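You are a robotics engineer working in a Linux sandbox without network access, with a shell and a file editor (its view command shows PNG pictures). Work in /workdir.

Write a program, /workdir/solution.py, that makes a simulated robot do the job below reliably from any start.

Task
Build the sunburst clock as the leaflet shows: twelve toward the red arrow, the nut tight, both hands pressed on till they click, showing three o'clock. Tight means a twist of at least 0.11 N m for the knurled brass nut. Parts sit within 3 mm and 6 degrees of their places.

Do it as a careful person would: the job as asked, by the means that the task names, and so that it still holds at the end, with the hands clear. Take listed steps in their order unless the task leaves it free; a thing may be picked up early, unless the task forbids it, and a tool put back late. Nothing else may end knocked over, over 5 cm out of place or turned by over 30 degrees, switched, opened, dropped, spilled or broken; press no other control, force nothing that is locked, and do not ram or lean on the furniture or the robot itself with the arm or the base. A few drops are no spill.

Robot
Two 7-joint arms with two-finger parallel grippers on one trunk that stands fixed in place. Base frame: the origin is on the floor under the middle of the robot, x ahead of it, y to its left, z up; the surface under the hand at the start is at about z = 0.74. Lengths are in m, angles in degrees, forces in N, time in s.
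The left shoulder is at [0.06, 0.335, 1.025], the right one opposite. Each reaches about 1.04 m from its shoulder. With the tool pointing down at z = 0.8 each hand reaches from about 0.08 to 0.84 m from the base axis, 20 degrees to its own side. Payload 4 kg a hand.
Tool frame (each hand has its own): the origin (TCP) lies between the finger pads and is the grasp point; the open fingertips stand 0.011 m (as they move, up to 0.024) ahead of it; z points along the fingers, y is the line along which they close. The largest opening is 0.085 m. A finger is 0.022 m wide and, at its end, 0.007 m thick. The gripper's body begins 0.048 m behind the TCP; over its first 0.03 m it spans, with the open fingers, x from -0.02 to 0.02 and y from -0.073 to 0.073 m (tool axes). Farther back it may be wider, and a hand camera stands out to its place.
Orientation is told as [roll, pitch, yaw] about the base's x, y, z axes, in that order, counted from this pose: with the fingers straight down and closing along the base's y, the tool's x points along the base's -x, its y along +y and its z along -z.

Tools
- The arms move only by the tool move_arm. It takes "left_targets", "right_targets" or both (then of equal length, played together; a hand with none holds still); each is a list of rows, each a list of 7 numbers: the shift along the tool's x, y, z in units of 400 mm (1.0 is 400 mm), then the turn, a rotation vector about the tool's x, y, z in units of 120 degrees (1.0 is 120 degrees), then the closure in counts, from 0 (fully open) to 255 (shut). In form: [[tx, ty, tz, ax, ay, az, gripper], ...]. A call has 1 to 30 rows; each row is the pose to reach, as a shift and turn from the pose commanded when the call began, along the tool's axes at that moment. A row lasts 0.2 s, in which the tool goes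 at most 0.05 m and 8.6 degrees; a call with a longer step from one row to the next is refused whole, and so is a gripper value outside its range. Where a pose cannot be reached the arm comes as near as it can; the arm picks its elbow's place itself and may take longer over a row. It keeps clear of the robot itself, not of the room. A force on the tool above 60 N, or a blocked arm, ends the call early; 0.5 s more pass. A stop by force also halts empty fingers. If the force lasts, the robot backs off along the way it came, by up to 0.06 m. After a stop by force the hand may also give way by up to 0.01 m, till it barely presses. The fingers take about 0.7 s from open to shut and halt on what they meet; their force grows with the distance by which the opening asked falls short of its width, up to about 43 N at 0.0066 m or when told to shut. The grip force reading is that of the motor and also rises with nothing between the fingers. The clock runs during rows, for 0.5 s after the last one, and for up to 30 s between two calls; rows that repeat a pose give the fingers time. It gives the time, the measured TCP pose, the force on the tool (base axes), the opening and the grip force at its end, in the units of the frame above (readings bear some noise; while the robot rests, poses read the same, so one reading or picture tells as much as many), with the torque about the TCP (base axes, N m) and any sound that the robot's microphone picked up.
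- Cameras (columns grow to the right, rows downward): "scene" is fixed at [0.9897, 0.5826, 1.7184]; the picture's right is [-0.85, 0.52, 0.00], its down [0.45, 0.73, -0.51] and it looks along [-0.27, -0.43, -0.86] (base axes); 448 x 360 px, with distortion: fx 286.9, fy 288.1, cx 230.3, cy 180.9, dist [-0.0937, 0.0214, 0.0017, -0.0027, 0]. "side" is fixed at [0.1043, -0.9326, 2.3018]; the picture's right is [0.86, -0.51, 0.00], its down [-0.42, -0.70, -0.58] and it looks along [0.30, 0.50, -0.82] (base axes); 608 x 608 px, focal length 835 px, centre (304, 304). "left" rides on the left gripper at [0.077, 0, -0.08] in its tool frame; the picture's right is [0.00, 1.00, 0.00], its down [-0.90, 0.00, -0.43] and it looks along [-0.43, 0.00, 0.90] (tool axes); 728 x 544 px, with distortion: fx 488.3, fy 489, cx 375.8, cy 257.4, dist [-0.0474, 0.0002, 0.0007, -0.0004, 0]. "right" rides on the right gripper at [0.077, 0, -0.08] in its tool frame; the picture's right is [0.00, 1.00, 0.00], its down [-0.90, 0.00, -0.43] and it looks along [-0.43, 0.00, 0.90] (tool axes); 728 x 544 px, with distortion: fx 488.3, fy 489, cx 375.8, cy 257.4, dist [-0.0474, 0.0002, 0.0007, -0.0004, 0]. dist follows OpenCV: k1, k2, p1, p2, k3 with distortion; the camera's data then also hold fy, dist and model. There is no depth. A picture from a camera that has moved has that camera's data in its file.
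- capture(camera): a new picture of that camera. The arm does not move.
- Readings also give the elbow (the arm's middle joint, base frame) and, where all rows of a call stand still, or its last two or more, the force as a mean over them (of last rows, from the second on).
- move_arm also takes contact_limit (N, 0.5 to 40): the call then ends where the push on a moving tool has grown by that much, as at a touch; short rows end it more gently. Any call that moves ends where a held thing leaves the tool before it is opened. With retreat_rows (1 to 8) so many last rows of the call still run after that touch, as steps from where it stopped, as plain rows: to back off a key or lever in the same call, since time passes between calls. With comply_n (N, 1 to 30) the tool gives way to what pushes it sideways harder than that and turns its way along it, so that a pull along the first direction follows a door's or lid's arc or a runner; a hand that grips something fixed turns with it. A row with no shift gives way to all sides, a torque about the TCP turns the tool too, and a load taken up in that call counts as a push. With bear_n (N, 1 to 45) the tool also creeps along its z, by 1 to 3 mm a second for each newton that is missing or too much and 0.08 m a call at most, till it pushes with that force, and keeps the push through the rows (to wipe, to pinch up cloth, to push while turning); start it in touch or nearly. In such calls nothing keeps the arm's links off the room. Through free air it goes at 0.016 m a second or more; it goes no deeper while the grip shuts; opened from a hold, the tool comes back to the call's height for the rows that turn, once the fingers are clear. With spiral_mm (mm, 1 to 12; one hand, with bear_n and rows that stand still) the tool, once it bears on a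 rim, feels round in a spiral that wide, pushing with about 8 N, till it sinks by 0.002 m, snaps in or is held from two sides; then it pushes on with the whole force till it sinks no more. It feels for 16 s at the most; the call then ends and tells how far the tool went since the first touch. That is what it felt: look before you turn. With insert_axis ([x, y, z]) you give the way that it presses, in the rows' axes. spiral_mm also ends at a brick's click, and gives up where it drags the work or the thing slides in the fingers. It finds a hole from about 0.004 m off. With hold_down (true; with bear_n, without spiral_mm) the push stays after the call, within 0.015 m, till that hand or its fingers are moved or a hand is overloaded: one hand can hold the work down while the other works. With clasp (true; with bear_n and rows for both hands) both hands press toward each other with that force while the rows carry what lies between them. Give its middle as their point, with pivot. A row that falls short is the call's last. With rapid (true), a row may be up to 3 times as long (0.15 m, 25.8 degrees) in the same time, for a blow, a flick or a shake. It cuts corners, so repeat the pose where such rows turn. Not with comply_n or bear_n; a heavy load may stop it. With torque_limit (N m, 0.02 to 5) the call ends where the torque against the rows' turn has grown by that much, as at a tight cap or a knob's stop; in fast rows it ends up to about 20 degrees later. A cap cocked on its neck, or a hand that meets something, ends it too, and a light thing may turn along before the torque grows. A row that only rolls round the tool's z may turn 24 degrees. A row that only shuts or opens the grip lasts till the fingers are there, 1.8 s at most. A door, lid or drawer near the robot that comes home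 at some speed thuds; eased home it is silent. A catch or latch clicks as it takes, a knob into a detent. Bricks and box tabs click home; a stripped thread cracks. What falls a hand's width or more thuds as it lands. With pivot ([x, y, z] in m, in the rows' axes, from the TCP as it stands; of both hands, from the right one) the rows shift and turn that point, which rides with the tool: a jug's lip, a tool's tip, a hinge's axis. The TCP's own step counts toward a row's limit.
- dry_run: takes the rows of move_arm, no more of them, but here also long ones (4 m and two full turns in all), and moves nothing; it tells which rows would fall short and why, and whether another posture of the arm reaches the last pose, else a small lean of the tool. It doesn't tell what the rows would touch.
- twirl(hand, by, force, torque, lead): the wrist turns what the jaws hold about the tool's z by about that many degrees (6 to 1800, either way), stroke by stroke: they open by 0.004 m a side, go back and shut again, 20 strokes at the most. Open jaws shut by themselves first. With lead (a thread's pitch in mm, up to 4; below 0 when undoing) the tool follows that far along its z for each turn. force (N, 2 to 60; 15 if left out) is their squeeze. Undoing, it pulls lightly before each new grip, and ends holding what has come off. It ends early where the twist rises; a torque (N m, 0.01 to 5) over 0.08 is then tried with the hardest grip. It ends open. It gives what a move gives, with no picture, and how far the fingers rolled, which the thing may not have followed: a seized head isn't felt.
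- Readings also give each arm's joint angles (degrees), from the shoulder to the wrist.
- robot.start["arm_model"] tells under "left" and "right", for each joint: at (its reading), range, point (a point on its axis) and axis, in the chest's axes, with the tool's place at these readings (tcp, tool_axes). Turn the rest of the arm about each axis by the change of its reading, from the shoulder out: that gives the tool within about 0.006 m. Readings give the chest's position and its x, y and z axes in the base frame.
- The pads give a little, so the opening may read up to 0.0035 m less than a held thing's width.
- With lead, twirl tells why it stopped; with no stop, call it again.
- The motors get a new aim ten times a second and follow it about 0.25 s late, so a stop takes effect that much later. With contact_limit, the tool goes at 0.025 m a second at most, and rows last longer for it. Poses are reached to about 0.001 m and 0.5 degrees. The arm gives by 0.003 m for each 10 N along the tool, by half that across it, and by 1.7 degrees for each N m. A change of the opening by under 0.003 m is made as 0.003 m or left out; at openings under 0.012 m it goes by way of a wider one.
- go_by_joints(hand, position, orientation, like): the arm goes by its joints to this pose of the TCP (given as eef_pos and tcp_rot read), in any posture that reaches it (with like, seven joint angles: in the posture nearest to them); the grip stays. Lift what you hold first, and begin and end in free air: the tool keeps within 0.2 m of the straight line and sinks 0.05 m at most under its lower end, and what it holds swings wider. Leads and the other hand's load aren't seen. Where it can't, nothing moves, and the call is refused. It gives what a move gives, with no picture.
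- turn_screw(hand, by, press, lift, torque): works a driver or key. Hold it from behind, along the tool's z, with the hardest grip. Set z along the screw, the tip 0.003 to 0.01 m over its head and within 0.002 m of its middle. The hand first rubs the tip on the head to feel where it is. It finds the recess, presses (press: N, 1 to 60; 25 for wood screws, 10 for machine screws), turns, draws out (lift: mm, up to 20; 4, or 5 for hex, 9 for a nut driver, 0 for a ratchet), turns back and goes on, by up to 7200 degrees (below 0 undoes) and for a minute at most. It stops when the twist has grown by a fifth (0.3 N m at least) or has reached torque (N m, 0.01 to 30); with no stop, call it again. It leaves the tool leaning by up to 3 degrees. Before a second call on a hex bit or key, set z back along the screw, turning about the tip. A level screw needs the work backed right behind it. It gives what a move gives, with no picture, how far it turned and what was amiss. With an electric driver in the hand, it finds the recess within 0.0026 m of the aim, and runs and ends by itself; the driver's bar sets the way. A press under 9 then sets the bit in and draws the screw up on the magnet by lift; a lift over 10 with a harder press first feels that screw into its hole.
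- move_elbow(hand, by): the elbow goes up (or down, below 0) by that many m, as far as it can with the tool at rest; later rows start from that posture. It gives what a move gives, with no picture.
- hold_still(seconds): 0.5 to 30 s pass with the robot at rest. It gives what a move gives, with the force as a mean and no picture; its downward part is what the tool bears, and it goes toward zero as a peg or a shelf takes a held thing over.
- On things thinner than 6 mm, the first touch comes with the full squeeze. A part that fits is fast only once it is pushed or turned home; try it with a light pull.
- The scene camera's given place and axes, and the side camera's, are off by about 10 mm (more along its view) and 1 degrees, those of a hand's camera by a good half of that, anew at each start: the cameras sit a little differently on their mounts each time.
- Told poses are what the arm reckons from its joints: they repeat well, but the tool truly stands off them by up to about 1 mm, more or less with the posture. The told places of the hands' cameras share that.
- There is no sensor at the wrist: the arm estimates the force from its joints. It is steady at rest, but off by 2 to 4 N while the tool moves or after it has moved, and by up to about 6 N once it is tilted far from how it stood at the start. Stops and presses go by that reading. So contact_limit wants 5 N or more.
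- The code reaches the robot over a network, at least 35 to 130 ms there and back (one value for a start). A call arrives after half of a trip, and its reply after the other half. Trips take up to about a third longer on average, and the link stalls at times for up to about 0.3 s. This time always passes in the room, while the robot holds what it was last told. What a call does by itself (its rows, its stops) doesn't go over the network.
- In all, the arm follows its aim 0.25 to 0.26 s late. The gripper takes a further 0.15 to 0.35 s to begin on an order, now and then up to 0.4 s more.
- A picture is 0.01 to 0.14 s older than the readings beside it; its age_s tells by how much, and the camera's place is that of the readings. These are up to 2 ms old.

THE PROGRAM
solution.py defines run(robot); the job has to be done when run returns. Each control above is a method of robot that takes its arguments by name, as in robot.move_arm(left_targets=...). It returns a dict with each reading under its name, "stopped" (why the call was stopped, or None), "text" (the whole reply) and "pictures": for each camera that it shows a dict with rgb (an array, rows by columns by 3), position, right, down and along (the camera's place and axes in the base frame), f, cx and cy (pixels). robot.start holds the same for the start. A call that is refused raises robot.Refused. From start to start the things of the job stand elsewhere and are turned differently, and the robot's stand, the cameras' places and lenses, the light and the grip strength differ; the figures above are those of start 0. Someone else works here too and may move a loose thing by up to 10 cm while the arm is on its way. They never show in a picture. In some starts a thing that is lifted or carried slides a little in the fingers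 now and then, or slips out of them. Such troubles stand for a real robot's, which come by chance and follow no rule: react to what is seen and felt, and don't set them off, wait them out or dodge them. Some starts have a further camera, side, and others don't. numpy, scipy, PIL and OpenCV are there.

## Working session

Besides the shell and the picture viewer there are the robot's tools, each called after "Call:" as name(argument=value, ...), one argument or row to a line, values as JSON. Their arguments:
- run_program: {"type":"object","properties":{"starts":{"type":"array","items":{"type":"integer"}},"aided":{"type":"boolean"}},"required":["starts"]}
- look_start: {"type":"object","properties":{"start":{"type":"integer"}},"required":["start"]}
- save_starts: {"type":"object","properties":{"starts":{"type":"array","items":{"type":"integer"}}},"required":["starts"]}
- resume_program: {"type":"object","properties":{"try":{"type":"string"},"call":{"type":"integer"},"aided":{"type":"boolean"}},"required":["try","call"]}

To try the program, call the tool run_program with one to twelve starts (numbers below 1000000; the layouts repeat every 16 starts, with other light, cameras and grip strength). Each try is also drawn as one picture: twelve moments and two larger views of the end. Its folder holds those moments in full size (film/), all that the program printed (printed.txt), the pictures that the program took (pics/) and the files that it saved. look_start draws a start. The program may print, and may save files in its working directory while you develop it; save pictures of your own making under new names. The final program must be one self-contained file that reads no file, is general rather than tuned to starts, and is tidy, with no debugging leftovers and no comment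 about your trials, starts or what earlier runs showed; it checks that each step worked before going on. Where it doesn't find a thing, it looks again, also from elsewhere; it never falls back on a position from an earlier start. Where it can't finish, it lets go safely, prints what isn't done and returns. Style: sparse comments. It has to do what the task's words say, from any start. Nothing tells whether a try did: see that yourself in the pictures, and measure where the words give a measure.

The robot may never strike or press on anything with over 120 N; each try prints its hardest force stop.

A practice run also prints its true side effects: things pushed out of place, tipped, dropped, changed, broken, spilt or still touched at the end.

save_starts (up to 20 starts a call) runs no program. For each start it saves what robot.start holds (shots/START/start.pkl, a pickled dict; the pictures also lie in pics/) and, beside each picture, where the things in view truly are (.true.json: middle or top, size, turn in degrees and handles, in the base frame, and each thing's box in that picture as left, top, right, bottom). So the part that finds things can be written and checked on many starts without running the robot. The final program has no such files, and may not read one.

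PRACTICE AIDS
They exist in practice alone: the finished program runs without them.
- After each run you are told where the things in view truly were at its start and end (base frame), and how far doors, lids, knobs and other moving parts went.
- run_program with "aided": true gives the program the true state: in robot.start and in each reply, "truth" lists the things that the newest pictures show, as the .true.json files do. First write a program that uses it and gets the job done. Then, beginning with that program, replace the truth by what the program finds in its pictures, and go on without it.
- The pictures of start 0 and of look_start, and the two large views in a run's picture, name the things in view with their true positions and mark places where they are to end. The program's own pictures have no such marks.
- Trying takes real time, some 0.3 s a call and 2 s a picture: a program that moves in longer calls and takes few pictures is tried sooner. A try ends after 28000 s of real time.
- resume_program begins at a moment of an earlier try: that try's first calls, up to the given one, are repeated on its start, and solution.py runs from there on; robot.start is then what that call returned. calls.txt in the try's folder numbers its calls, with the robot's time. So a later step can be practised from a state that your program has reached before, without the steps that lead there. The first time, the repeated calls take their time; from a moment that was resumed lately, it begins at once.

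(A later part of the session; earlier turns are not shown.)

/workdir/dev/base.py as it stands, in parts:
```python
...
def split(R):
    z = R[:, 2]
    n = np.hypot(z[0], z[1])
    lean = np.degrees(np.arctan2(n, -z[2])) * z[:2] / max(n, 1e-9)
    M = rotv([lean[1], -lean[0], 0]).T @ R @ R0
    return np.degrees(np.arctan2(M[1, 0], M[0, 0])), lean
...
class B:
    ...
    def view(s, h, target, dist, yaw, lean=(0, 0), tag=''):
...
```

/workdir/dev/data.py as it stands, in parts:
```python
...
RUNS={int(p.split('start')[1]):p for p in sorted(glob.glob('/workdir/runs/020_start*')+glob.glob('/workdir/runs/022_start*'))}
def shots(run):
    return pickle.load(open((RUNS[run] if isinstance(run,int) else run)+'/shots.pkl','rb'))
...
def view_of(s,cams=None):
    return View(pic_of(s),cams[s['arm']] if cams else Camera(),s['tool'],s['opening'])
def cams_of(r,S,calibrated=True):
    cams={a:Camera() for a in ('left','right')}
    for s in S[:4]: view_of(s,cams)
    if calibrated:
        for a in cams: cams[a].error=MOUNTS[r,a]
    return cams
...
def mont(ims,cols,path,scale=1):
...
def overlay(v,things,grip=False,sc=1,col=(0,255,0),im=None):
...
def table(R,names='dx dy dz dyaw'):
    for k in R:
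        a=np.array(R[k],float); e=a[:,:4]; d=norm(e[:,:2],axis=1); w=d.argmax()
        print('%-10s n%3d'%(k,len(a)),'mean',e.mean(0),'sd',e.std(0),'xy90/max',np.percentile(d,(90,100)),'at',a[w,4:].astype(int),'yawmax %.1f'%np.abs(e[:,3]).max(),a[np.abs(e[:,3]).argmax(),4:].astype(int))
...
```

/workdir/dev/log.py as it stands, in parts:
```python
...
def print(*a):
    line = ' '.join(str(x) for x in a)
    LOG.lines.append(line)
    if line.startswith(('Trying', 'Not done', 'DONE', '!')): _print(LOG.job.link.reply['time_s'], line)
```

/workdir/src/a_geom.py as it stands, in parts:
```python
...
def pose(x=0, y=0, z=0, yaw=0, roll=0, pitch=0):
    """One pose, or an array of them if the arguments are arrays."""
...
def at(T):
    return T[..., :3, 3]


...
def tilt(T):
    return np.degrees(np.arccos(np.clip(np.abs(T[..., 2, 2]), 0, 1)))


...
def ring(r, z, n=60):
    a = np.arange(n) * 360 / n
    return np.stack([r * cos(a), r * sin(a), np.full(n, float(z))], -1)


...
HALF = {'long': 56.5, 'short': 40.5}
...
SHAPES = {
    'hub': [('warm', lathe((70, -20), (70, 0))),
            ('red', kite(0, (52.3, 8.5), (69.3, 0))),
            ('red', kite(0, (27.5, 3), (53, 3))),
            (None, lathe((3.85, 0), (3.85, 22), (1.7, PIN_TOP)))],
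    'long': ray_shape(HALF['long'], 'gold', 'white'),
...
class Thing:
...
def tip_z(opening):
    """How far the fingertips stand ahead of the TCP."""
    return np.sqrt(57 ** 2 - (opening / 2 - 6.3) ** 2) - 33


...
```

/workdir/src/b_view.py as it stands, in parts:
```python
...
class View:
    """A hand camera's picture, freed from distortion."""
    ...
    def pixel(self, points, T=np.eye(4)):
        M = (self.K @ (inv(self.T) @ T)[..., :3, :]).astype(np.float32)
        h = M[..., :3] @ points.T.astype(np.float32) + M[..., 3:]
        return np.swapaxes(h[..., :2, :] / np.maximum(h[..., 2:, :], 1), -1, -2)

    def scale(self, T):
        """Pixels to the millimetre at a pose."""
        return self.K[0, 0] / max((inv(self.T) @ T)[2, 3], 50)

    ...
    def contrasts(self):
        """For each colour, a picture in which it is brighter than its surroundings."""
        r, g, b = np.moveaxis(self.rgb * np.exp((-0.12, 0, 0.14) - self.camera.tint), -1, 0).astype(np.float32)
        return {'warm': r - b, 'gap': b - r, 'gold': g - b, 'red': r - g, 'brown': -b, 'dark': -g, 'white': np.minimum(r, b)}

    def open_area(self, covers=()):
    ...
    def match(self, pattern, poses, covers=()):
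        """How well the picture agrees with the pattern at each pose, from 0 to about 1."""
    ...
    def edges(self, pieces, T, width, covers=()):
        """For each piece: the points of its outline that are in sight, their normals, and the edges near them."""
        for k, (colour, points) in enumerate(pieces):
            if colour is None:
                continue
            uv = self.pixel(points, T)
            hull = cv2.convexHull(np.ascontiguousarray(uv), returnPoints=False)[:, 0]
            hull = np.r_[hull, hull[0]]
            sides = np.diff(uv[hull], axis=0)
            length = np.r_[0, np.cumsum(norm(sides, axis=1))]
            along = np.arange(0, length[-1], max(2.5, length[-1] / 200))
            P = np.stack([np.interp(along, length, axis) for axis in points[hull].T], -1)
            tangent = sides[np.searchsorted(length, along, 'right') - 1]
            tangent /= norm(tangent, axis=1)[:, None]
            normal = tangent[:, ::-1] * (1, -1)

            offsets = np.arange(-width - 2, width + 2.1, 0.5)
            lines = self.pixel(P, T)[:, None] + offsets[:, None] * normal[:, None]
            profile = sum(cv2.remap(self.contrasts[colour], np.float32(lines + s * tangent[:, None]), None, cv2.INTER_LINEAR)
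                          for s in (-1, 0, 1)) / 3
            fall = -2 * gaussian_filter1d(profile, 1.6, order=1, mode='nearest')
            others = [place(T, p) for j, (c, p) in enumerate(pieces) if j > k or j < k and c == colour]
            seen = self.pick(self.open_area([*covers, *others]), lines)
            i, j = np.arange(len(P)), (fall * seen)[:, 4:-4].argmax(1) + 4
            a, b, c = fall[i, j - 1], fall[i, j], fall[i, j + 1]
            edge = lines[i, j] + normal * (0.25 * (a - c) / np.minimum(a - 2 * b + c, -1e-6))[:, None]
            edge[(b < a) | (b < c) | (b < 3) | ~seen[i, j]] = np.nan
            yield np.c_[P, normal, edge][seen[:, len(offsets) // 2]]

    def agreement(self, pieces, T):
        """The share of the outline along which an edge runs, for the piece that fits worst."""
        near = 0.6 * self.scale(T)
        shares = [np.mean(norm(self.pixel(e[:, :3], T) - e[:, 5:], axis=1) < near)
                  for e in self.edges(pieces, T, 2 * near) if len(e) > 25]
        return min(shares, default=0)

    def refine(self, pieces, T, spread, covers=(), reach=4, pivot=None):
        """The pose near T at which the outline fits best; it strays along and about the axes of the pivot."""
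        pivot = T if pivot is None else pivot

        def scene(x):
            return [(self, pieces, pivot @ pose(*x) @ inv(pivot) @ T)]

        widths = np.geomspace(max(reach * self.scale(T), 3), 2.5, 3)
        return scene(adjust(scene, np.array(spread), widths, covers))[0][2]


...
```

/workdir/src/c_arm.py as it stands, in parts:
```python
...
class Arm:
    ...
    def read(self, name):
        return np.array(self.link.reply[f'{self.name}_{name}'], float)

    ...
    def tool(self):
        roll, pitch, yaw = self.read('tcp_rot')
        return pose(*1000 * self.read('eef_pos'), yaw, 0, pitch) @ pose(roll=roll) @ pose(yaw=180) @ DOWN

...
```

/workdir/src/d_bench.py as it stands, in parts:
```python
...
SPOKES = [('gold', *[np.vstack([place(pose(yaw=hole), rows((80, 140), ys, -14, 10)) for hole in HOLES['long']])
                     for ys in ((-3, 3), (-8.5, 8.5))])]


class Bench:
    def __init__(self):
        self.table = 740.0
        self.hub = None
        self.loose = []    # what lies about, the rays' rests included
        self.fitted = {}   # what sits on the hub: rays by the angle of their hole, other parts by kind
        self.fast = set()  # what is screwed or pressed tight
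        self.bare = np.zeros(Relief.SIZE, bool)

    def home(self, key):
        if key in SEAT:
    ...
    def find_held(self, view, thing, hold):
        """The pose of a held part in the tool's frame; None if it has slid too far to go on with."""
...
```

```bash
cd /workdir; cat dev/aided.py dev/log.py dev/build.sh dev/data.py dev/t_held.py dev/plantest.py dev/t_pre.py dev/t_clock.py dev/t_stock.py
```

```text
class Moved(Exception):
    pass


def from_truth(t):
    n=t['name']; c=np.array(t['centre'])*1000; a=t['yaw']+90
    if 'hub' in n: return Thing('hub',pose(*c,a))
    if 'rest' in n: return Thing('long rest' if t['size'][1]>0.08 else 'short rest',pose(c[0],c[1],c[2]-9,a))
    if 'ray' in n: return Thing(n.split()[0],pose(c[0],c[1],757.5 if abs(c[2]-758)<1 else c[2],a))
    if 'dial' in n: return Thing('dial',pose(c[0],c[1],t['foot_top_z'][0]*1000,a))
    if 'bezel' in n: return Thing('bezel',pose(c[0],c[1],c[2]-6,a))
    if 'nut' in n: return Thing('nut',pose(c[0],c[1],c[2]-4,a))
    if 'red' in n: return Thing('red',pose(c[0],c[1],c[2]-4,a-90)@pose(-13.7))
    if 'black' in n: return Thing('black',pose(c[0],c[1],c[2]-4,a)@pose(-21.7))


class Aided(Job):
    def truth(self):
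        return [t for t in map(from_truth, LOG.truth) if t]

    def on_clock(self, t):
        return norm((at(t.T) - at(self.hub.T))[:2]) < (125 if t.kind in HALF else 10) and t.T[2, 3] > 760

    def survey(self):
        things = []
        for arm in self.arms:
            for y in (420, 130):
                LOG.tag = 'survey'
                self.look_from(arm, arm.view_pose(np.array([728, y * arm.side, self.table]), 480, 0))
                for t in self.truth():
                    if not any(o.kind == t.kind and norm(at(o.T) - at(t.T)) < 5 for o in things): things.append(t)
        self.hub = [t for t in things if t.kind == 'hub'][0]
        self.loose = [t for t in things if t.kind != 'hub' and not self.on_clock(t)]
        self.bare = np.zeros(Relief.SIZE, bool); self.bare[180:640, 250:1350] = True

    def prepare(self):
        self.use(None)
        self.survey()
        for arm in self.arms[::-1]:
            az = bearing(at(self.hub.T) - arm.shoulder)
            for d, turn, pitch in ((300, 0, 25), (185, -140, 0), (260, -70, 10), (185, 0, 25), (260, 70, 10), (185, 140, 0)):
                LOG.tag = 'calib'
                self.look_from(arm, arm.view_pose(at(self.hub.T), d, az + turn, pitch))

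    def inspect(self, arm=None):
        arm = arm or self.seen_by or self.arms[0]
        LOG.tag = 'inspect'
        self.look_from(arm, arm.view_pose(at(self.hub.T), 300, bearing(at(self.hub.T) - arm.shoulder)))
        things = self.truth()
        self.hub = [t for t in things if t.kind == 'hub'][0]
        old = self.fitted
        self.fitted = {}
        for t in things:
            if t.kind in HALF and self.on_clock(t):
                self.fitted[min(HOLES[t.kind], key=lambda a: norm(at(self.home(a)) - at(t.T)))] = t
            elif t.kind in SEAT and self.on_clock(t):
                self.fitted[t.kind] = t
        for k in old:
            if k not in self.fitted:
                print('not seen on the clock', k); self.fitted[k] = old[k]
        self.seen_by = arm
        LOG.tag = 'pre'

    def find_again(self, view, thing):
        near = [t for t in self.truth() if t.kind == thing.kind and norm(at(t.T) - at(thing.T)) < 25]
        if not near: raise Trouble('not found again')
        t = near[0]
        if thing.kind in ('nut', 'bezel'): t.T = pose(*at(t.T), yaw_of(thing.T))
        thing.T = t.T

    def find_held(self, arm):
        LOG.tag = 'held'
        LOG.extra = (arm.held.kind, arm.hold.copy())
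        arm.look()
        LOG.tag = 'pre'
        T = arm.tool @ arm.hold
        raw = [(t, from_truth(t)) for t in LOG.truth]
        for r, t in raw:
            if t and t.kind == arm.held.kind and norm(at(t.T) - at(T)) < 25:
                d = at(inv(arm.tool) @ t.T) - at(arm.hold)
                print('  held', t.kind, d.round(1), 'tilt', r['tilt'], round(float(tilt(T)), 1), 'yaw', round(float(wrap(yaw_of(t.T) - yaw_of(T))), 1))
                if norm(d) > 1.9: arm.hold = moved(arm.hold, d); print('! slid', t.kind, d.round(1), r['tilt'])


def run(robot):
    LOG.attach(robot)
    job = Aided(robot)
    LOG.job = job
    try:
        job.build()
        print('DONE')
    except Trouble as t:
        print('Not done:', t)
    finally:
        LOG.dump()


import pickle


class Log:
    def __init__(self):
        self.lines = []
        self.shots, self.tag, self.extra, self.truth, self.job = [], '', None, [], None

    def attach(self, robot):
        look = Arm.look
        log = self

        class Spy:
            def __getattr__(s, name):
                return getattr(robot, name)

            def capture(s, camera):
                r = robot.capture(camera=camera)
                log.reply = r
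                log.truth = r.get('truth', [])
                return r

        def logged(arm):
            real, arm.link.robot = arm.link.robot, Spy()
            try:
                v = look(arm)
            finally:
                arm.link.robot = real
            pic = dict(log.reply['pictures'][arm.name])
            pic['rgb'] = cv2.imencode('.png', np.asarray(pic['rgb']))[1]
            j = log.job
            world = j and j.hub and dict(hub=j.hub.T, loose=[(t.kind, t.T) for t in j.loose], fitted={k: (t.kind, t.T) for k, t in j.fitted.items()}, fast=set(j.fast), table=j.table)
            log.shots.append(dict(tag=log.tag, arm=arm.name, pic=pic, tool=arm.tool, opening=arm.opening, truth=log.truth, time=arm.link.reply['time_s'],
                                  held=arm.held and (arm.held.kind, arm.hold.copy()), world=world, mount=arm.mount.copy()))
            return v
        Arm.look = logged
        for name in ('take', 'insert', 'put_on', 'turn', 'screw', 'push_home', 'put_aside'):
            self.trace(name)

    def trace(self, name):
        f = getattr(Job, name)
        def g(job, *a, **k):
            p = a[0] if a else None
            if name == 'take':
                T = p.thing.T @ p.grasp
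                print('%4.0f take %s %s c%.0f %s %.0f/%.0f' % (job.link.reply['time_s'], p.thing.kind, p.arm.name[0], p.cost, at(p.thing.T).round().astype(int), tilt(T), tilt(p.goal @ p.grasp)))
            elif name != 'put_on':
                print('%4.0f' % job.link.reply['time_s'], name, *[x for x in a if isinstance(x, (str, int))])
            return f(job, *a, **k)
        setattr(Job, name, g)

    def dump(self):
        open('log.txt', 'w').write('\n'.join(self.lines))
        pickle.dump(self.shots, open('shots.pkl', 'wb'))


LOG = Log()

_print = print


def print(*a):
    line = ' '.join(str(x) for x in a)
    LOG.lines.append(line)
    if line.startswith(('Trying', 'Not done', 'DONE', '!')): _print(LOG.job.link.reply['time_s'], line)
#!/bin/sh
cd /workdir
case "$1" in
 aided) cat src/a_geom.py src/b_view.py src/c_arm.py src/e_job.py dev/log.py dev/aided.py > solution.py;;
esac
python3 -m py_compile solution.py && wc -l solution.py
import sys,pickle,glob,time,os
for f in ('src/a_geom.py','src/b_view.py','src/d_bench.py'): exec(open('/workdir/'+f).read())
def from_truth(t):
    n=t['name']; c=np.array(t['centre'])*1000; a=t['yaw']+90
    if 'hub' in n: return Thing('hub',pose(*c,a))
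    if 'rest' in n: return Thing('long rest' if t['size'][1]>0.08 else 'short rest',pose(c[0],c[1],c[2]-9,a))
    if 'ray' in n: return Thing(n.split()[0],pose(c[0],c[1],757.5 if abs(c[2]-758)<1 else c[2],a))
    if 'dial' in n: return Thing('dial',pose(c[0],c[1],t['foot_top_z'][0]*1000,a))
    if 'bezel' in n: return Thing('bezel',pose(c[0],c[1],c[2]-6,a))
    if 'nut' in n: return Thing('nut',pose(c[0],c[1],c[2]-4,a))
    if 'red' in n: return Thing('red',pose(c[0],c[1],c[2]-4,a-90)@pose(-13.7))
    if 'black' in n: return Thing('black',pose(c[0],c[1],c[2]-4,a)@pose(-21.7))
RUNS={int(p.split('start')[1]):p for p in sorted(glob.glob('/workdir/runs/020_start*')+glob.glob('/workdir/runs/022_start*'))}
def shots(run):
    return pickle.load(open((RUNS[run] if isinstance(run,int) else run)+'/shots.pkl','rb'))
def pic_of(s):
    p=dict(s['pic']); p['rgb']=cv2.imdecode(p['rgb'],1); return p
def view_of(s,cams=None):
    return View(pic_of(s),cams[s['arm']] if cams else Camera(),s['tool'],s['opening'])
def cams_of(r,S,calibrated=True):
    cams={a:Camera() for a in ('left','right')}
    for s in S[:4]: view_of(s,cams)
    if calibrated:
        for a in cams: cams[a].error=MOUNTS[r,a]
    return cams
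def things_of(s): return [t for t in map(from_truth,s['truth'] or []) if t]
def bgr(a): return np.clip(a,0,255).astype(np.uint8)[:,:,::-1].copy()
def mont(ims,cols,path,scale=1):
    h=max(i.shape[0] for i in ims); w=max(i.shape[1] for i in ims)
    rows=(len(ims)+cols-1)//cols
    M=np.zeros((rows*h,cols*w,3),np.uint8)
    for k,i in enumerate(ims):
        if i.ndim==2: i=np.dstack([i]*3)
        M[k//cols*h:k//cols*h+i.shape[0],k%cols*w:k%cols*w+i.shape[1]]=i
    if scale!=1: M=cv2.resize(M,None,fx=scale,fy=scale,interpolation=cv2.INTER_AREA if scale<1 else cv2.INTER_CUBIC)
    cv2.imwrite(path,M)
def overlay(v,things,grip=False,sc=1,col=(0,255,0),im=None):
    if im is None: im=cv2.resize(bgr(v.rgb),None,fx=sc,fy=sc,interpolation=cv2.INTER_CUBIC)
    def hull(P,col):
        uv=(v.pixel(P)+0.5)*sc-0.5
        if np.abs(uv).max()>1e4: return
        cv2.polylines(im,[(cv2.convexHull(np.ascontiguousarray(uv,np.float32))*16).astype(np.int32)],True,col,1,cv2.LINE_AA,4)
    for t in things:
        for c,P in SHAPES[t.kind]: hull(place(t.T,P),col)
    if grip:
        for P in gripper(v.opening): hull(place(v.tool,P),(0,255,255))
    return im
MOUNTS=pickle.load(open('/workdir/dev/mounts.pkl','rb')) if os.path.exists('/workdir/dev/mounts.pkl') else {}
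def start_view(i,a):
    import json
    st=pickle.load(open(f'/workdir/shots/{i}/start.pkl','rb')); r,p,y=st[a+'_tcp_rot']
    tool=pose(*1000*np.array(st[a+'_eef_pos']),y,0,p)@pose(roll=r)@pose(yaw=180)@DOWN
    t=json.load(open(f'/workdir/shots/{i}/pics/000_{a}.true.json')); t=t if isinstance(t,list) else t['things']
    return View(st['pictures'][a],Camera(),tool,85.2),[x for x in map(from_truth,t) if x]

def err(kind,T,true):
    dy=wrap(yaw_of(T)-yaw_of(true))
    if 'rest' in kind: dy=wrap(2*dy)/2
    if kind in('nut','bezel'): dy=0
    return np.r_[at(T)-at(true),dy]
def bench_of(s):
    b=Bench(); w=s['world']; b.table=w['table']; b.hub=Thing('hub',w['hub'].copy()); b.loose=[Thing(k,T.copy()) for k,T in w['loose']]
    b.fitted={key:Thing(k,T.copy()) for key,(k,T) in w['fitted'].items()}; b.fast=set(w['fast']); return b
def table(R,names='dx dy dz dyaw'):
    for k in R:
        a=np.array(R[k],float); e=a[:,:4]; d=norm(e[:,:2],axis=1); w=d.argmax()
        print('%-10s n%3d'%(k,len(a)),'mean',e.mean(0),'sd',e.std(0),'xy90/max',np.percentile(d,(90,100)),'at',a[w,4:].astype(int),'yawmax %.1f'%np.abs(e[:,3]).max(),a[np.abs(e[:,3]).argmax(),4:].astype(int))
import collections
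np.set_printoptions(precision=2,suppress=True,linewidth=200)
exec(open('/workdir/dev/data.py').read())
R=collections.defaultdict(list); A=collections.defaultdict(list); rng=np.random.default_rng(1); b=Bench()
ag=View.agreement; last=[0]
def spy(s,p,T): last[0]=ag(s,p,T); return last[0]
View.agreement=spy
for r in (map(int,sys.argv[1:]) if sys.argv[1:] else sorted(RUNS)):
    S=shots(r); cams=cams_of(r,S)
    for i,s in enumerate(S):
        if s['tag']!='held': continue
        kind,hold=s['held']; v=view_of(s,cams); th=Thing(kind,None)
        H=b.find_held(v,th,hold); a0=last[0]
        if H is None: print(r,i,kind,'rejected %.2f'%a0,end='; '); continue
        d=at(H)-at(hold); R[kind].append([*d,tilt(inv(hold)@H),r,i]); row=[a0]
        for off in (2,-2,4,-4,8,-8,15,-15):
            H2=b.find_held(v,th,pose(off)@hold); row.append(-1 if H2 is None else norm(at(H2)-at(H)))
        A[kind].append(row)
print(); table(R)
for k in A:
    a=np.array(A[k]); print(k,'agree',np.percentile(a[:,0],(0,10,50)),'rejected',(a[:,1:]<0).sum(0),'wrong',(a[:,1:]>1.2).sum(0),'of',len(a))
import sys,pickle,json,glob,time
for f in ('src/a_geom.py','src/b_view.py','src/c_arm.py','src/e_job.py','dev/aided.py'): exec(open(f).read())
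class Fake:
    def __init__(s,i): s.start=pickle.load(open(f'shots/{i}/start.pkl','rb'))
def layout(i):
    things=[]
    for f in glob.glob(f'shots/{i}/pics/*.true.json'):
        t=json.load(open(f)); t=t if isinstance(t,list) else t['things']
        for x in map(from_truth,t):
            if x and not any(o.kind==x.kind and norm(at(o.T)-at(x.T))<5 for o in things): things.append(x)
    return things
def desc(p): return '%s%.0f(%.0f/%.0f)'%(p.arm.name[0],p.cost,tilt(p.thing.T@p.grasp),tilt(p.goal@p.grasp)) if p.arm else 'NONE'
def simulate(job):
    out=[]
    rays=job.all_rays()
    for t in list(job.loose):
        if t.kind in SEAT and (job.covered(t,rays) or job.plan_part(t,rays).cost>40):
            p=job.plan_aside(t); out.append('aside %s %.0f '%(t.kind,norm(at(p.goal)-at(t.T)))+desc(p)); t.T=p.goal
    for kind in HOLES:
        for _ in range(4):
            plans={h:job.plan_ray(kind,h) for h in HOLES[kind] if h not in job.fitted}
            ok=[h for h in plans if plans[h].arm]
            if not ok: out.append('STUCK '+kind); break
            h=max(ok,key=lambda h:plans[h].cost); p=plans[h]
            out.append('%d:'%h+desc(p)+('s' if (inv(job.home(h))@p.goal)[0,3]>1 else '')+('b' if (p.grasp[0,0]<0) else '')+('n' if p.opening<22 else ''))
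            job.loose.remove(p.thing); job.fitted[h]=Thing(kind,job.home(h))
    for kind in SEAT:
        if not job.lying(kind): out.append('no '+kind); continue
        p=job.plan_part(job.lying(kind)[0]); out.append(kind+':'+desc(p)+('%+.0f'%wrap(yaw_of(p.goal)-yaw_of(job.home(kind))) if p.arm and kind in POINTS_TO else ''))
        job.fast.add(kind); job.loose.remove(job.lying(kind)[0]); job.fitted[kind]=Thing(kind,job.home(kind))
    return out
if __name__=='__main__':
  for i in map(int,sys.argv[1:]):
    job=Job(Fake(i)); th=layout(i)
    hubs=[t for t in th if t.kind=='hub']
    job.hub=hubs[0] if hubs else Thing('hub',pose(695,0,778))
    job.loose=[t for t in th if t.kind!='hub']
    job.bare = np.zeros(Relief.SIZE, bool); job.bare[180:640, 250:1350] = True
    t0=time.time()
    print(i,at(job.hub.T)[:2],' '.join(simulate(job)),'%.0fs'%(time.time()-t0),flush=True)
exec(open('/workdir/dev/data.py').read())
R=collections.defaultdict(list); n=0; t0=time.time(); rng=np.random.default_rng(1)
for r in (map(int,sys.argv[1:]) if sys.argv[1:] else sorted(RUNS)):
    S=shots(r); cams=cams_of(r,S)
    for i,s in enumerate(S):
        if s['tag'] not in('pre','calib') or not s['world'] or s['opening']>75: continue
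        b=bench_of(s); th=things_of(s); p=at(s['tool'])-(0,0,88)
        d=lambda t: abs(norm((at(t.T)-p)[:2])-(63 if t.kind=='bezel' else 0))
        thing=min([t for t in b.loose+list(b.fitted.values()) if 'rest' not in t.kind],key=d)
        if thing not in b.loose: continue
        c=[o for o in th if o.kind==thing.kind and norm(at(o.T)-at(thing.T))<25]
        for t in b.loose: t.T=t.T@pose(*rng.normal(0,1.2,2),0,rng.normal(0,.5))
        ok=b.find_again(view_of(s,cams),thing,25); n+=1
        if not ok or not c: print(r,i,thing.kind,'found' if ok else 'not found','truth',len(c)); continue
        R[thing.kind].append([*err(thing.kind,thing.T,c[0].T),r,i])
table(R); print((time.time()-t0)/n)
exec(open('/workdir/dev/data.py').read())
R=collections.defaultdict(list); n=0; t0=time.time(); rng=np.random.default_rng(1)
for r in (map(int,sys.argv[1:]) if sys.argv[1:] else sorted(RUNS)):
    S=shots(r); cams=cams_of(r,S)
    for i,s in enumerate(S):
        if s['tag']!='inspect' or not s['world'] or s['opening']<80: continue
        b=bench_of(s); th=things_of(s); hub=[t for t in th if t.kind=='hub']
        if not hub: continue
        hub=hub[0]; D=b.hub.T@pose(*rng.normal(0,2,2),0,rng.normal(0,1))@inv(b.hub.T)
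        for t in [b.hub,*b.fitted.values()]: t.T=D@t.T
        state='bezel' if 'bezel' in b.fitted else 'dial' if 'dial' in b.fitted else 'bare'
        try: b.check_clock(view_of(s,cams)); n+=1
        except Trouble as e: print(r,i,e); continue
        he=err('hub',b.hub.T,hub.T); R['hub/'+state].append([*he,r,i])
        on=[t for t in th if t.kind in KIT and 'rest' not in t.kind and t.T[2,3]>760 and norm((at(t.T)-at(hub.T))[:2])<(125 if t.kind in HALF else 6)]
        for key,t in b.fitted.items():
            c=[o for o in on if o.kind==t.kind and norm(at(o.T)-at(t.T))<9]
            if not c: print(r,i,'ghost',key); continue
            on.remove(c[0]); e=err(t.kind,t.T,c[0].T); e[:2]-=he[:2]
            if t.kind in HALF: e[:2]=e[:2]@t.T[:2,:2]
            R[t.kind].append([*e,r,i])
        for o in on: print(r,i,'missed',o.kind,at(o.T).round())
table(R); print((time.time()-t0)/n)
exec(open('/workdir/dev/data.py').read())
R=collections.defaultdict(list)
for r in (map(int,sys.argv[1:]) if sys.argv[1:] else sorted(RUNS)):
    S=shots(r); cams=cams_of(r,S)
    groups=[i for i in range(len(S)-3) if all(s['tag']=='survey' for s in S[i:i+4]) and (i==0 or S[i-1]['tag']!='survey')][:2]
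    for i in groups:
        truth=[]
        for s in S[i:i+4]:
            for t in things_of(s):
                if not any(o.kind==t.kind and norm(at(o.T)-at(t.T))<5 for o in truth): truth.append(t)
        b=bench_of(S[i]) if i else Bench()
        b.hub=[t for t in truth if t.kind=='hub'][0]
        t0=time.time(); b.take_stock([view_of(s,cams) for s in S[i:i+4]]); msg=[]
        for t in b.loose:
            c=[o for o in truth if o.kind==t.kind]; o=min(c,key=lambda o:norm(at(o.T)-at(t.T))) if c else None
            if o is None or norm(at(o.T)-at(t.T))>8: msg.append(('wrong',t.kind,at(t.T).round(),o and at(o.T).round()))
            else: R[t.kind].append([*err(t.kind,t.T,o.T),r,i])
        msg+=[('lacking',k,[at(o.T).round() for o in truth if o.kind==k and k not in HALF]) for k in KIT if b.lacking(k)]
        print(r,i,'%.0fs'%(time.time()-t0),*msg,end='; ')
print(); table(R)
```

```bash
cd /workdir; ls runs; ls runs/022* | head -30; ls shots/0
```

```text
002_start9
003_start0
004_start0
005_start0
005_start3
006_start3
007_start3
008_start3
009_start3
010_start3
011_start3
012_start3
013_start3
014_start3
015_start3
016_start3
017_start3
018_start3
019_start3
020_start0
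020_start3
021_start3
022_start1
022_start10
022_start11
022_start12
022_start14
022_start15
022_start2
022_start4
022_start5
022_start6
022_start7
022_start9
runs/022_start1:
calls.txt
film
film.png
log.txt
pics
printed.txt
shots.pkl
solution.py

runs/022_start10:
calls.txt
film
film.png
log.txt
pics
printed.txt
shots.pkl
solution.py

runs/022_start11:
calls.txt
film
film.png
log.txt
pics
printed.txt
shots.pkl
solution.py

pics
start.pkl
```

```bash
cd /workdir; cat > tmp/h1.py <<'EOF'
exec(open('/workdir/dev/data.py').read())
ims=[];ims2=[]
for r in sorted(RUNS):
    S=shots(r); cams=cams_of(r,S)
    for i,s in enumerate(S):
        if s['tag']!='held': continue
        kind,hold=s['held']
        if kind not in('bezel','nut'): continue
        v=view_of(s,cams); T=v.tool@hold
        im=overlay(v,[Thing(kind,T)])
        if kind=='bezel' and len(ims)<6: ims.append(im)
        if kind=='nut' and len(ims2)<12:
            u=v.pixel(np.zeros((1,3)),T)[0].astype(int); ims2.append(im[u[1]-110:u[1]+110,u[0]-150:u[0]+150])
mont(ims,3,'v/h1.png',0.66); mont(ims2,4,'v/h2.png',1.2)
EOF
python3 tmp/h1.py
```

```text
(no output)
```

View /workdir/v/h1.png

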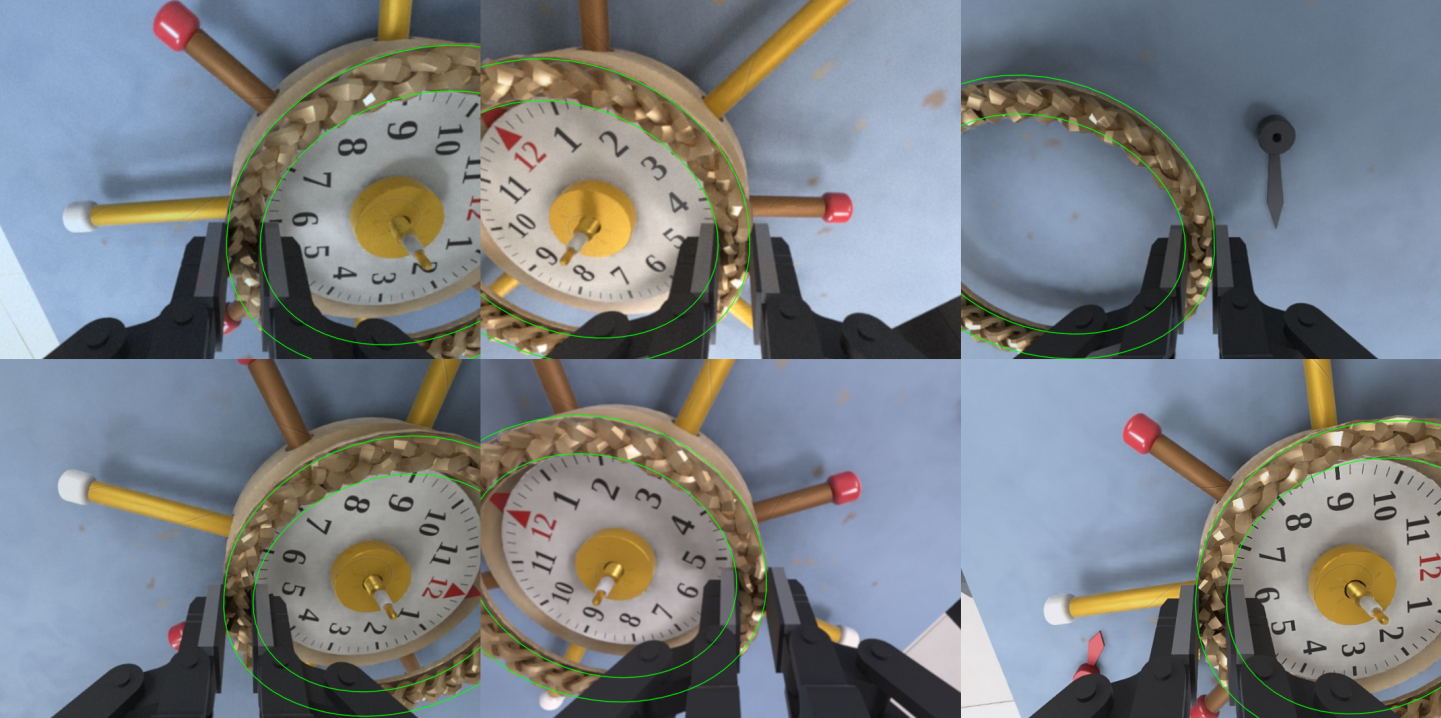

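View /workdir/v/h2.png

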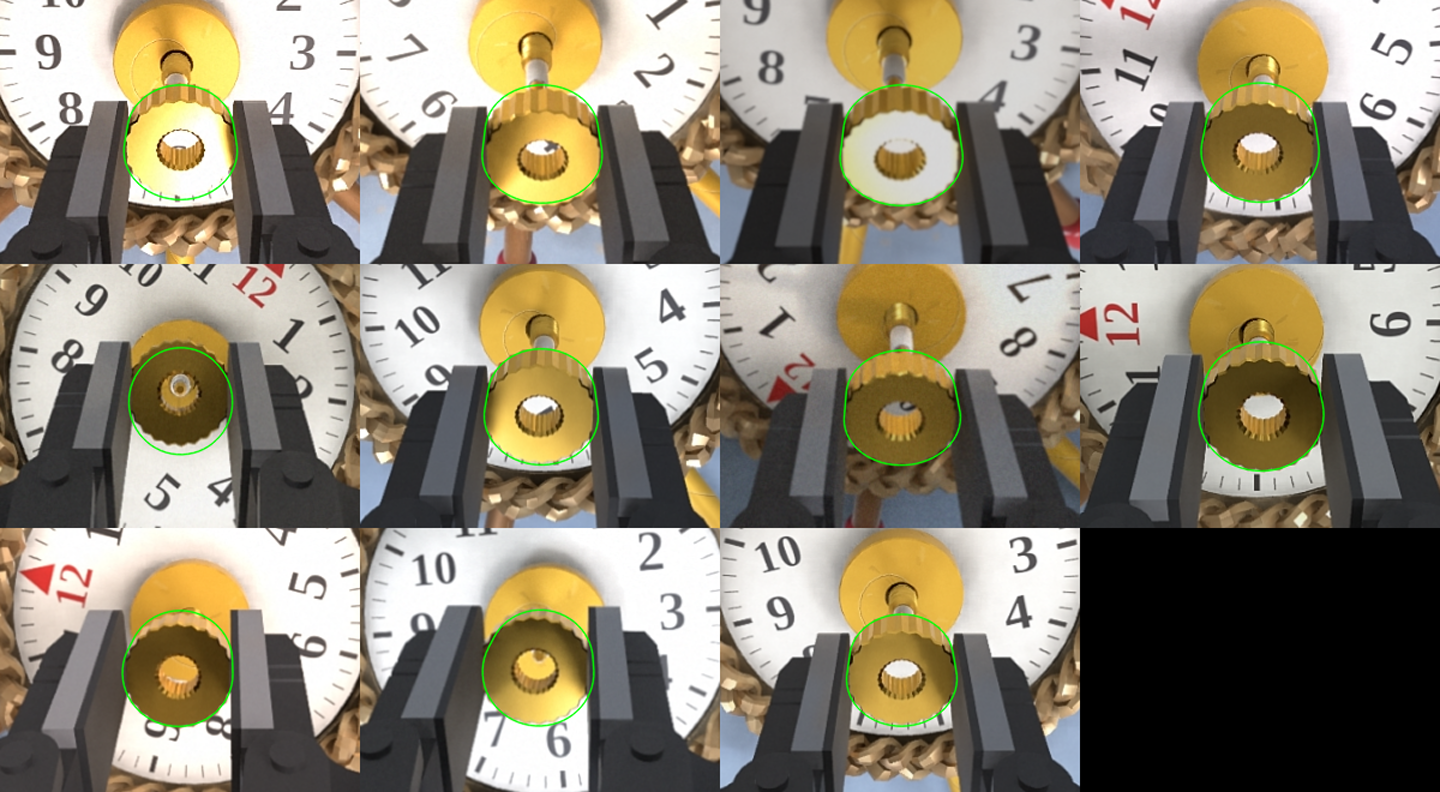

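```bash
cd /workdir; for d in runs/020_start* runs/022_start*; do echo "== $d: $(grep -c 'held' $d/log.txt) held"; grep -E "slid|Trying|Not done|DONE" $d/log.txt | cut -c1-110 | head -12; done; python3 - <<'EOF'
import glob,re,collections,numpy as np
R=collections.defaultdict(list)
for f in glob.glob('/workdir/runs/02[02]_start*/log.txt'):
    for l in open(f):
        m=re.match(r'\s+held (\w+) \[(.*)\] tilt (\S+) (\S+) yaw (\S+)',l)
        if m: R[m[1]].append([*map(float,m[2].split()),float(m[3])-float(m[4]),float(m[5])])
np.set_printoptions(precision=2,suppress=True)
for k,a in R.items():
    a=np.array(a); print(k,len(a),'med',np.median(a,0),'p90',np.percentile(np.abs(a),90,axis=0),'max',np.abs(a).max(0))
EOF
```

```text
== runs/020_start0:  held
== runs/020_start3:  held
== runs/022_start1: 13 held
! slid bezel [ 1.8  0.6 -0.9] 1
Trying again: move_arm was refused: NaN is not a number from -3.75 to 3.75
! slid red [-0.3 -0.7 -4. ] 30
Trying again: a part cannot be turned (short red hand)
Trying again: a part cannot be turned (short red hand)
Not done: a step did not succeed
== runs/022_start10: 13 held
! slid long [ 1.   0.4 -1.7] 90
! slid long [-1.7  0.  -0.9] 91
Trying again: move_arm was refused: NaN is not a number from -3.75 to 3.75
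Trying again: a part cannot be turned (short red hand)
Trying again: a part cannot be turned (short red hand)
Not done: a step did not succeed
== runs/022_start11: 9 held
Trying again: the grip missed (bezel)
Trying again: a part is out of reach (bezel)
Trying again: a part is out of reach (bezel)
Not done: a step did not succeed
== runs/022_start12: 14 held
DONE
== runs/022_start14: 13 held
Trying again: move_arm was refused: NaN is not a number from -3.75 to 3.75
! slid red [ 0.3 -2.2  1. ] 25
Trying again: a part cannot be turned (short red hand)
Trying again: a part cannot be turned (short red hand)
Not done: a step did not succeed
== runs/022_start15: 10 held
! slid short [-1.8  0.3 -0.6] 91
! slid short [-1.6 -1.2 -0.5] 90
Trying again: a part is out of reach (nut)
Trying again: a part is out of reach (nut)
Trying again: a part is out of reach (nut)
Not done: a step did not succeed
== runs/022_start2: 14 held
Trying again: move_arm was refused: NaN is not a number from -3.75 to 3.75
! slid red [-1.4 -1.  -3.3] 33
Trying again: a part cannot be turned (short red hand)
Trying again: a part cannot be turned (short red hand)
Not done: a step did not succeed
== runs/022_start4: 0 held
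Not done: the left arm did not get where it was sent
== runs/022_start5: 14 held
Trying again: the grip missed (nut)
! slid long [ 1.5  1.7 -0.3] 90
! slid long [ 2.4 -0.3 -0.2] 89
! slid short [21.1  0.2 -1.7] 157
Trying again: a ray met something in front of its hole
! slid short [  9.2   0.3 -10.5] 127
Trying again: move_arm was refused: NaN is not a number from -3.75 to 3.75
Not done: a part slipped from the fingers (short red hand)
== runs/022_start6: 13 held
Trying again: move_arm was refused: NaN is not a number from -3.75 to 3.75
! slid red [-1.7 -2.5  0.7] 27
Trying again: a part cannot be turned (short red hand)
Trying again: a part cannot be turned (short red hand)
Not done: a step did not succeed
== runs/022_start7: 13 held
Trying again: a part slipped from the fingers (nut)
Trying again: move_arm was refused: NaN is not a number from -3.75 to 3.75
! slid red [-1.2  0.  -1.8] 10
Trying again: a part cannot be turned (short red hand)
Trying again: a part cannot be turned (short red hand)
Not done: a step did not succeed
== runs/022_start9: 14 held
Trying again: move_arm was refused: NaN is not a number from -3.75 to 3.75
! slid black [ 0.2  0.1 -4.2] 9
Trying again: a part cannot be turned (long black hand)
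Trying again: a part cannot be turned (long black hand)
Not done: a step did not succeed
black 4 med [ 0.2  -0.05 -0.05 -0.1  -0.25] p90 [1.34 0.62 3.   1.22 0.71] max [1.7 0.8 4.2 1.4 0.8]
long 44 med [ 0.05  0.   -0.45 86.3   0.  ] p90 [ 1.14  0.6   0.9  89.9   0.3 ] max [ 2.4  1.7  1.7 90.8  0.4]
short 46 med [ 0.15  0.   -0.6  85.    0.  ] p90 [ 1.3   0.65  1.1  89.85  0.3 ] max [ 21.1   1.2  10.5 147.2  11.1]
dial 11 med [-0.4  0.   0.7 -0.1  0. ] p90 [1.5 0.5 0.9 0.7 0.9] max [1.6 0.7 1.  0.7 3.2]
bezel 11 med [ 0.3  0.6 -0.3 -0.1  0.1] p90 [1.1 1.1 0.9 0.9 2. ] max [1.8 1.4 1.  1.  5.7]
nut 9 med [ 0.4 -0.3  0.  -0.1 -0.3] p90 [1.16 0.72 0.44 0.9  2.1 ] max [1.4 0.8 0.6 0.9 2.5]
red 15 med [-0.5 -0.4 -0.4 -0.2  0. ] p90 [1.32 1.72 2.7  0.68 1.42] max [1.7 2.5 4.  0.9 2. ]grep: runs/020_start0/log.txt: No such file or directory
grep: runs/020_start0/log.txt: No such file or directory
grep: runs/020_start3/log.txt: No such file or directory
grep: runs/020_start3/log.txt: No such file or directory
```

```bash
cd /workdir; python3 - <<'EOF'
import re
p='src/b_view.py'; s=open(p).read()
s=s.replace("""        return {'warm': r - b, 'gap': b - r, 'gold': g - b, 'red': r - g, 'brown': -b, 'dark': -g, 'white': np.minimum(r, b)}
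""","""        return {'warm': r - b, 'gap': b - r, 'gold': g - b, 'red': r - g, 'brown': -b, 'dark': -g, 'white': np.minimum(r, b),
                'shiny': self.rgb / 2, 'bore': self.rgb / 2}  # these two may differ in any way
""")
s=s.replace("""            fall = -2 * gaussian_filter1d(profile, 1.6, order=1, mode='nearest')
""","""            fall = -2 * gaussian_filter1d(profile, 1.6, axis=1, order=1, mode='nearest')
            fall = norm(fall, axis=2) if fall.ndim == 3 else fall
""")
open(p,'w').write(s)
p='src/d_bench.py'; s=open(p).read()
i=s.index("    def find_held")
s=s[:i]+'''    def find_held(self, view, kind, hold):
        """The pose of a held part in the tool's frame; None if it has slid too far to go on with."""
        pieces = CLOSE_UP[kind]
        T = max((view.tool @ pose(x) @ hold for x in sorted(np.arange(-10, 10.1, 0.5), key=abs)),
                key=lambda T: np.mean(view.agreement(pieces, T)))
        grip = view.tool @ pose(z=tip_z(view.opening) - 5)
        T = view.refine(pieces, T, (2, 0.7, 0.7, 1.5, 0.5, 1.5), pivot=grip, reach=2)
        change = inv(view.tool @ hold) @ T
        if min(view.agreement(pieces, T)) > 0.4 and norm(at(change)) < 6 and tilt(change) < 4:
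            return inv(view.tool) @ T
'''
s=s.replace('''

class Bench:''','''CLOSE_UP = {**SHAPES, 'nut': [('shiny', SHAPES['nut'][0][1]), ('bore', ring(5, 8))]}


class Bench:''',1).replace("for ys in ((-3, 3), (-8.5, 8.5))])]\nCLOSE","for ys in ((-3, 3), (-8.5, 8.5))])]\nCLOSE")
open(p,'w').write(s)
p='src/b_view.py'; s=open(p).read()
old=s[s.index("    def agreement"):s.index("    def refine")]
s=s.replace(old,'''    def agreement(self, pieces, T):
        """For each piece in sight, the share of its outline along which an edge runs."""
        near = 0.6 * self.scale(T)
        return [np.mean(norm(self.pixel(e[:, :3], T) - e[:, 5:], axis=1) < near)
                for e in self.edges(pieces, T, 2 * near) if len(e) > 25] or [0]

''')
open(p,'w').write(s)
EOF
sed -n 1,22p src/d_bench.py
cat > dev/t_held.py <<'EOF'
exec(open('/workdir/dev/data.py').read())
R=collections.defaultdict(list); A=collections.defaultdict(list); rng=np.random.default_rng(1); b=Bench()
ag=View.agreement; last=[0]; n=0; t0=time.time()
def spy(s,p,T): last[0]=ag(s,p,T); return last[0]
View.agreement=spy
for r in (map(int,sys.argv[1:]) if sys.argv[1:] else sorted(RUNS)):
    S=shots(r); cams=cams_of(r,S)
    for i,s in enumerate(S):
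        if s['tag']!='held': continue
        kind,hold=s['held']; v=view_of(s,cams)
        if kind=='bezel' or kind in HALF and i%3: continue
        H=b.find_held(v,kind,hold); a0=min(last[0]); n+=1
        if H is None: print(r,i,kind,'rejected %.2f'%a0,end='; '); continue
        d=at(H)-at(hold); R[kind].append([*d,tilt(inv(hold)@H),r,i]); row=[a0]
        for off in (2,-4,8,-8,15,-15):
            H2=b.find_held(v,kind,pose(off)@hold); row.append(-1 if H2 is None else norm(at(H2)-at(H))); n+=1
        A[kind].append(row)
print(); table(R); print((time.time()-t0)/n)
for k in A:
    a=np.array(A[k]); print(k,'agree',np.percentile(a[:,0],(0,10,50)),'rejected',(a[:,1:]<0).sum(0),'wrong',(a[:,1:]>1.2).sum(0),'of',len(a))
EOF
time python3 dev/t_held.py
```

```text
# ---------------------------------------------------------------- what is where

KIT = {'long rest': 1, 'short rest': 1, 'dial': 1, 'bezel': 1, 'long': 4, 'short': 4, 'nut': 1, 'red': 1, 'black': 1}
DROOP = 3.3  # of a ray in its hole


def hanging(hole):
    """The pose of a fitted ray in the hub's frame."""
    return pose(yaw=hole) @ pose(HUB_RADIUS - HOLE_DEPTH / 2, 0, HOLE_Z, pitch=DROOP) @ pose(HALF[RAY_FOR[hole]] - HOLE_DEPTH / 2)


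DRUM = lathe((72, -20), (72, 10))  # the hub with the bezel
SUNBURST = [(colour, place(hanging(hole), points)) for hole, kind in RAY_FOR.items() for colour, points in SHAPES[kind][:1]]
SPOKES = [('gold', *[np.vstack([place(pose(yaw=hole), rows((80, 140), ys, -14, 10)) for hole in HOLES['long']])
                     for ys in ((-3, 3), (-8.5, 8.5))])]
CLOSE_UP = {**SHAPES, 'nut': [('shiny', SHAPES['nut'][0][1]), ('bore', ring(5, 8))]}


class Bench:
    def __init__(self):
5 45 short rejected 0.34; 
black      n  7 mean [-0.29  0.05 -0.02  0.34] sd [0.63 0.16 0.39 0.31] xy90/max [1.07 1.67] at [ 9 65] yawmax 1.0 [12 17]
dial       n 13 mean [-0.34 -0.07 -0.17  0.58] sd [0.72 0.32 0.36 0.24] xy90/max [1.33 1.5 ] at [10 45] yawmax 0.9 [ 9 46]
nut        n 11 mean [-0.18 -0.13  0.44  1.06] sd [0.74 0.32 0.23 0.42] xy90/max [1.22 1.63] at [ 5 73] yawmax 1.7 [ 9 54]
red        n 17 mean [-0.5  -0.16  0.17  0.3 ] sd [0.61 0.26 0.35 0.25] xy90/max [1.21 1.57] at [ 9 59] yawmax 0.9 [ 7 69]
long       n 28 mean [-0.53 -0.08 -0.1   0.91] sd [0.55 0.36 0.19 0.48] xy90/max [1.32 1.45] at [ 7 18] yawmax 2.0 [ 7 24]
short      n 13 mean [-0.94  0.02  0.24  0.28] sd [0.58 0.38 0.24 0.29] xy90/max [1.65 2.  ] at [ 5 57] yawmax 1.2 [ 7 42]
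0.17211963159915727
black agree [0.8  0.84 0.93] rejected [0 0 7 7 7 7] wrong [0 0 0 0 0 0] of 7
dial agree [0.71 0.8  0.92] rejected [ 0  0 13 13 13 13] wrong [0 0 0 0 0 0] of 13
nut agree [0.43 0.48 0.6 ] rejected [ 0  0 11 11 10  8] wrong [0 0 0 0 1 3] of 11
red agree [0.61 0.83 0.94] rejected [ 0  0 17 17 17 17] wrong [0 0 0 0 0 0] of 17
long agree [0.62 0.65 0.93] rejected [ 0  0 28 28 28 28] wrong [0 0 0 0 0 0] of 28
short agree [0.57 0.71 0.81] rejected [ 0  0 13 13 13 13] wrong [0 0 0 0 0 0] of 13
real	1m48.406s
user	1m42.034s
sys	0m1.018s
```

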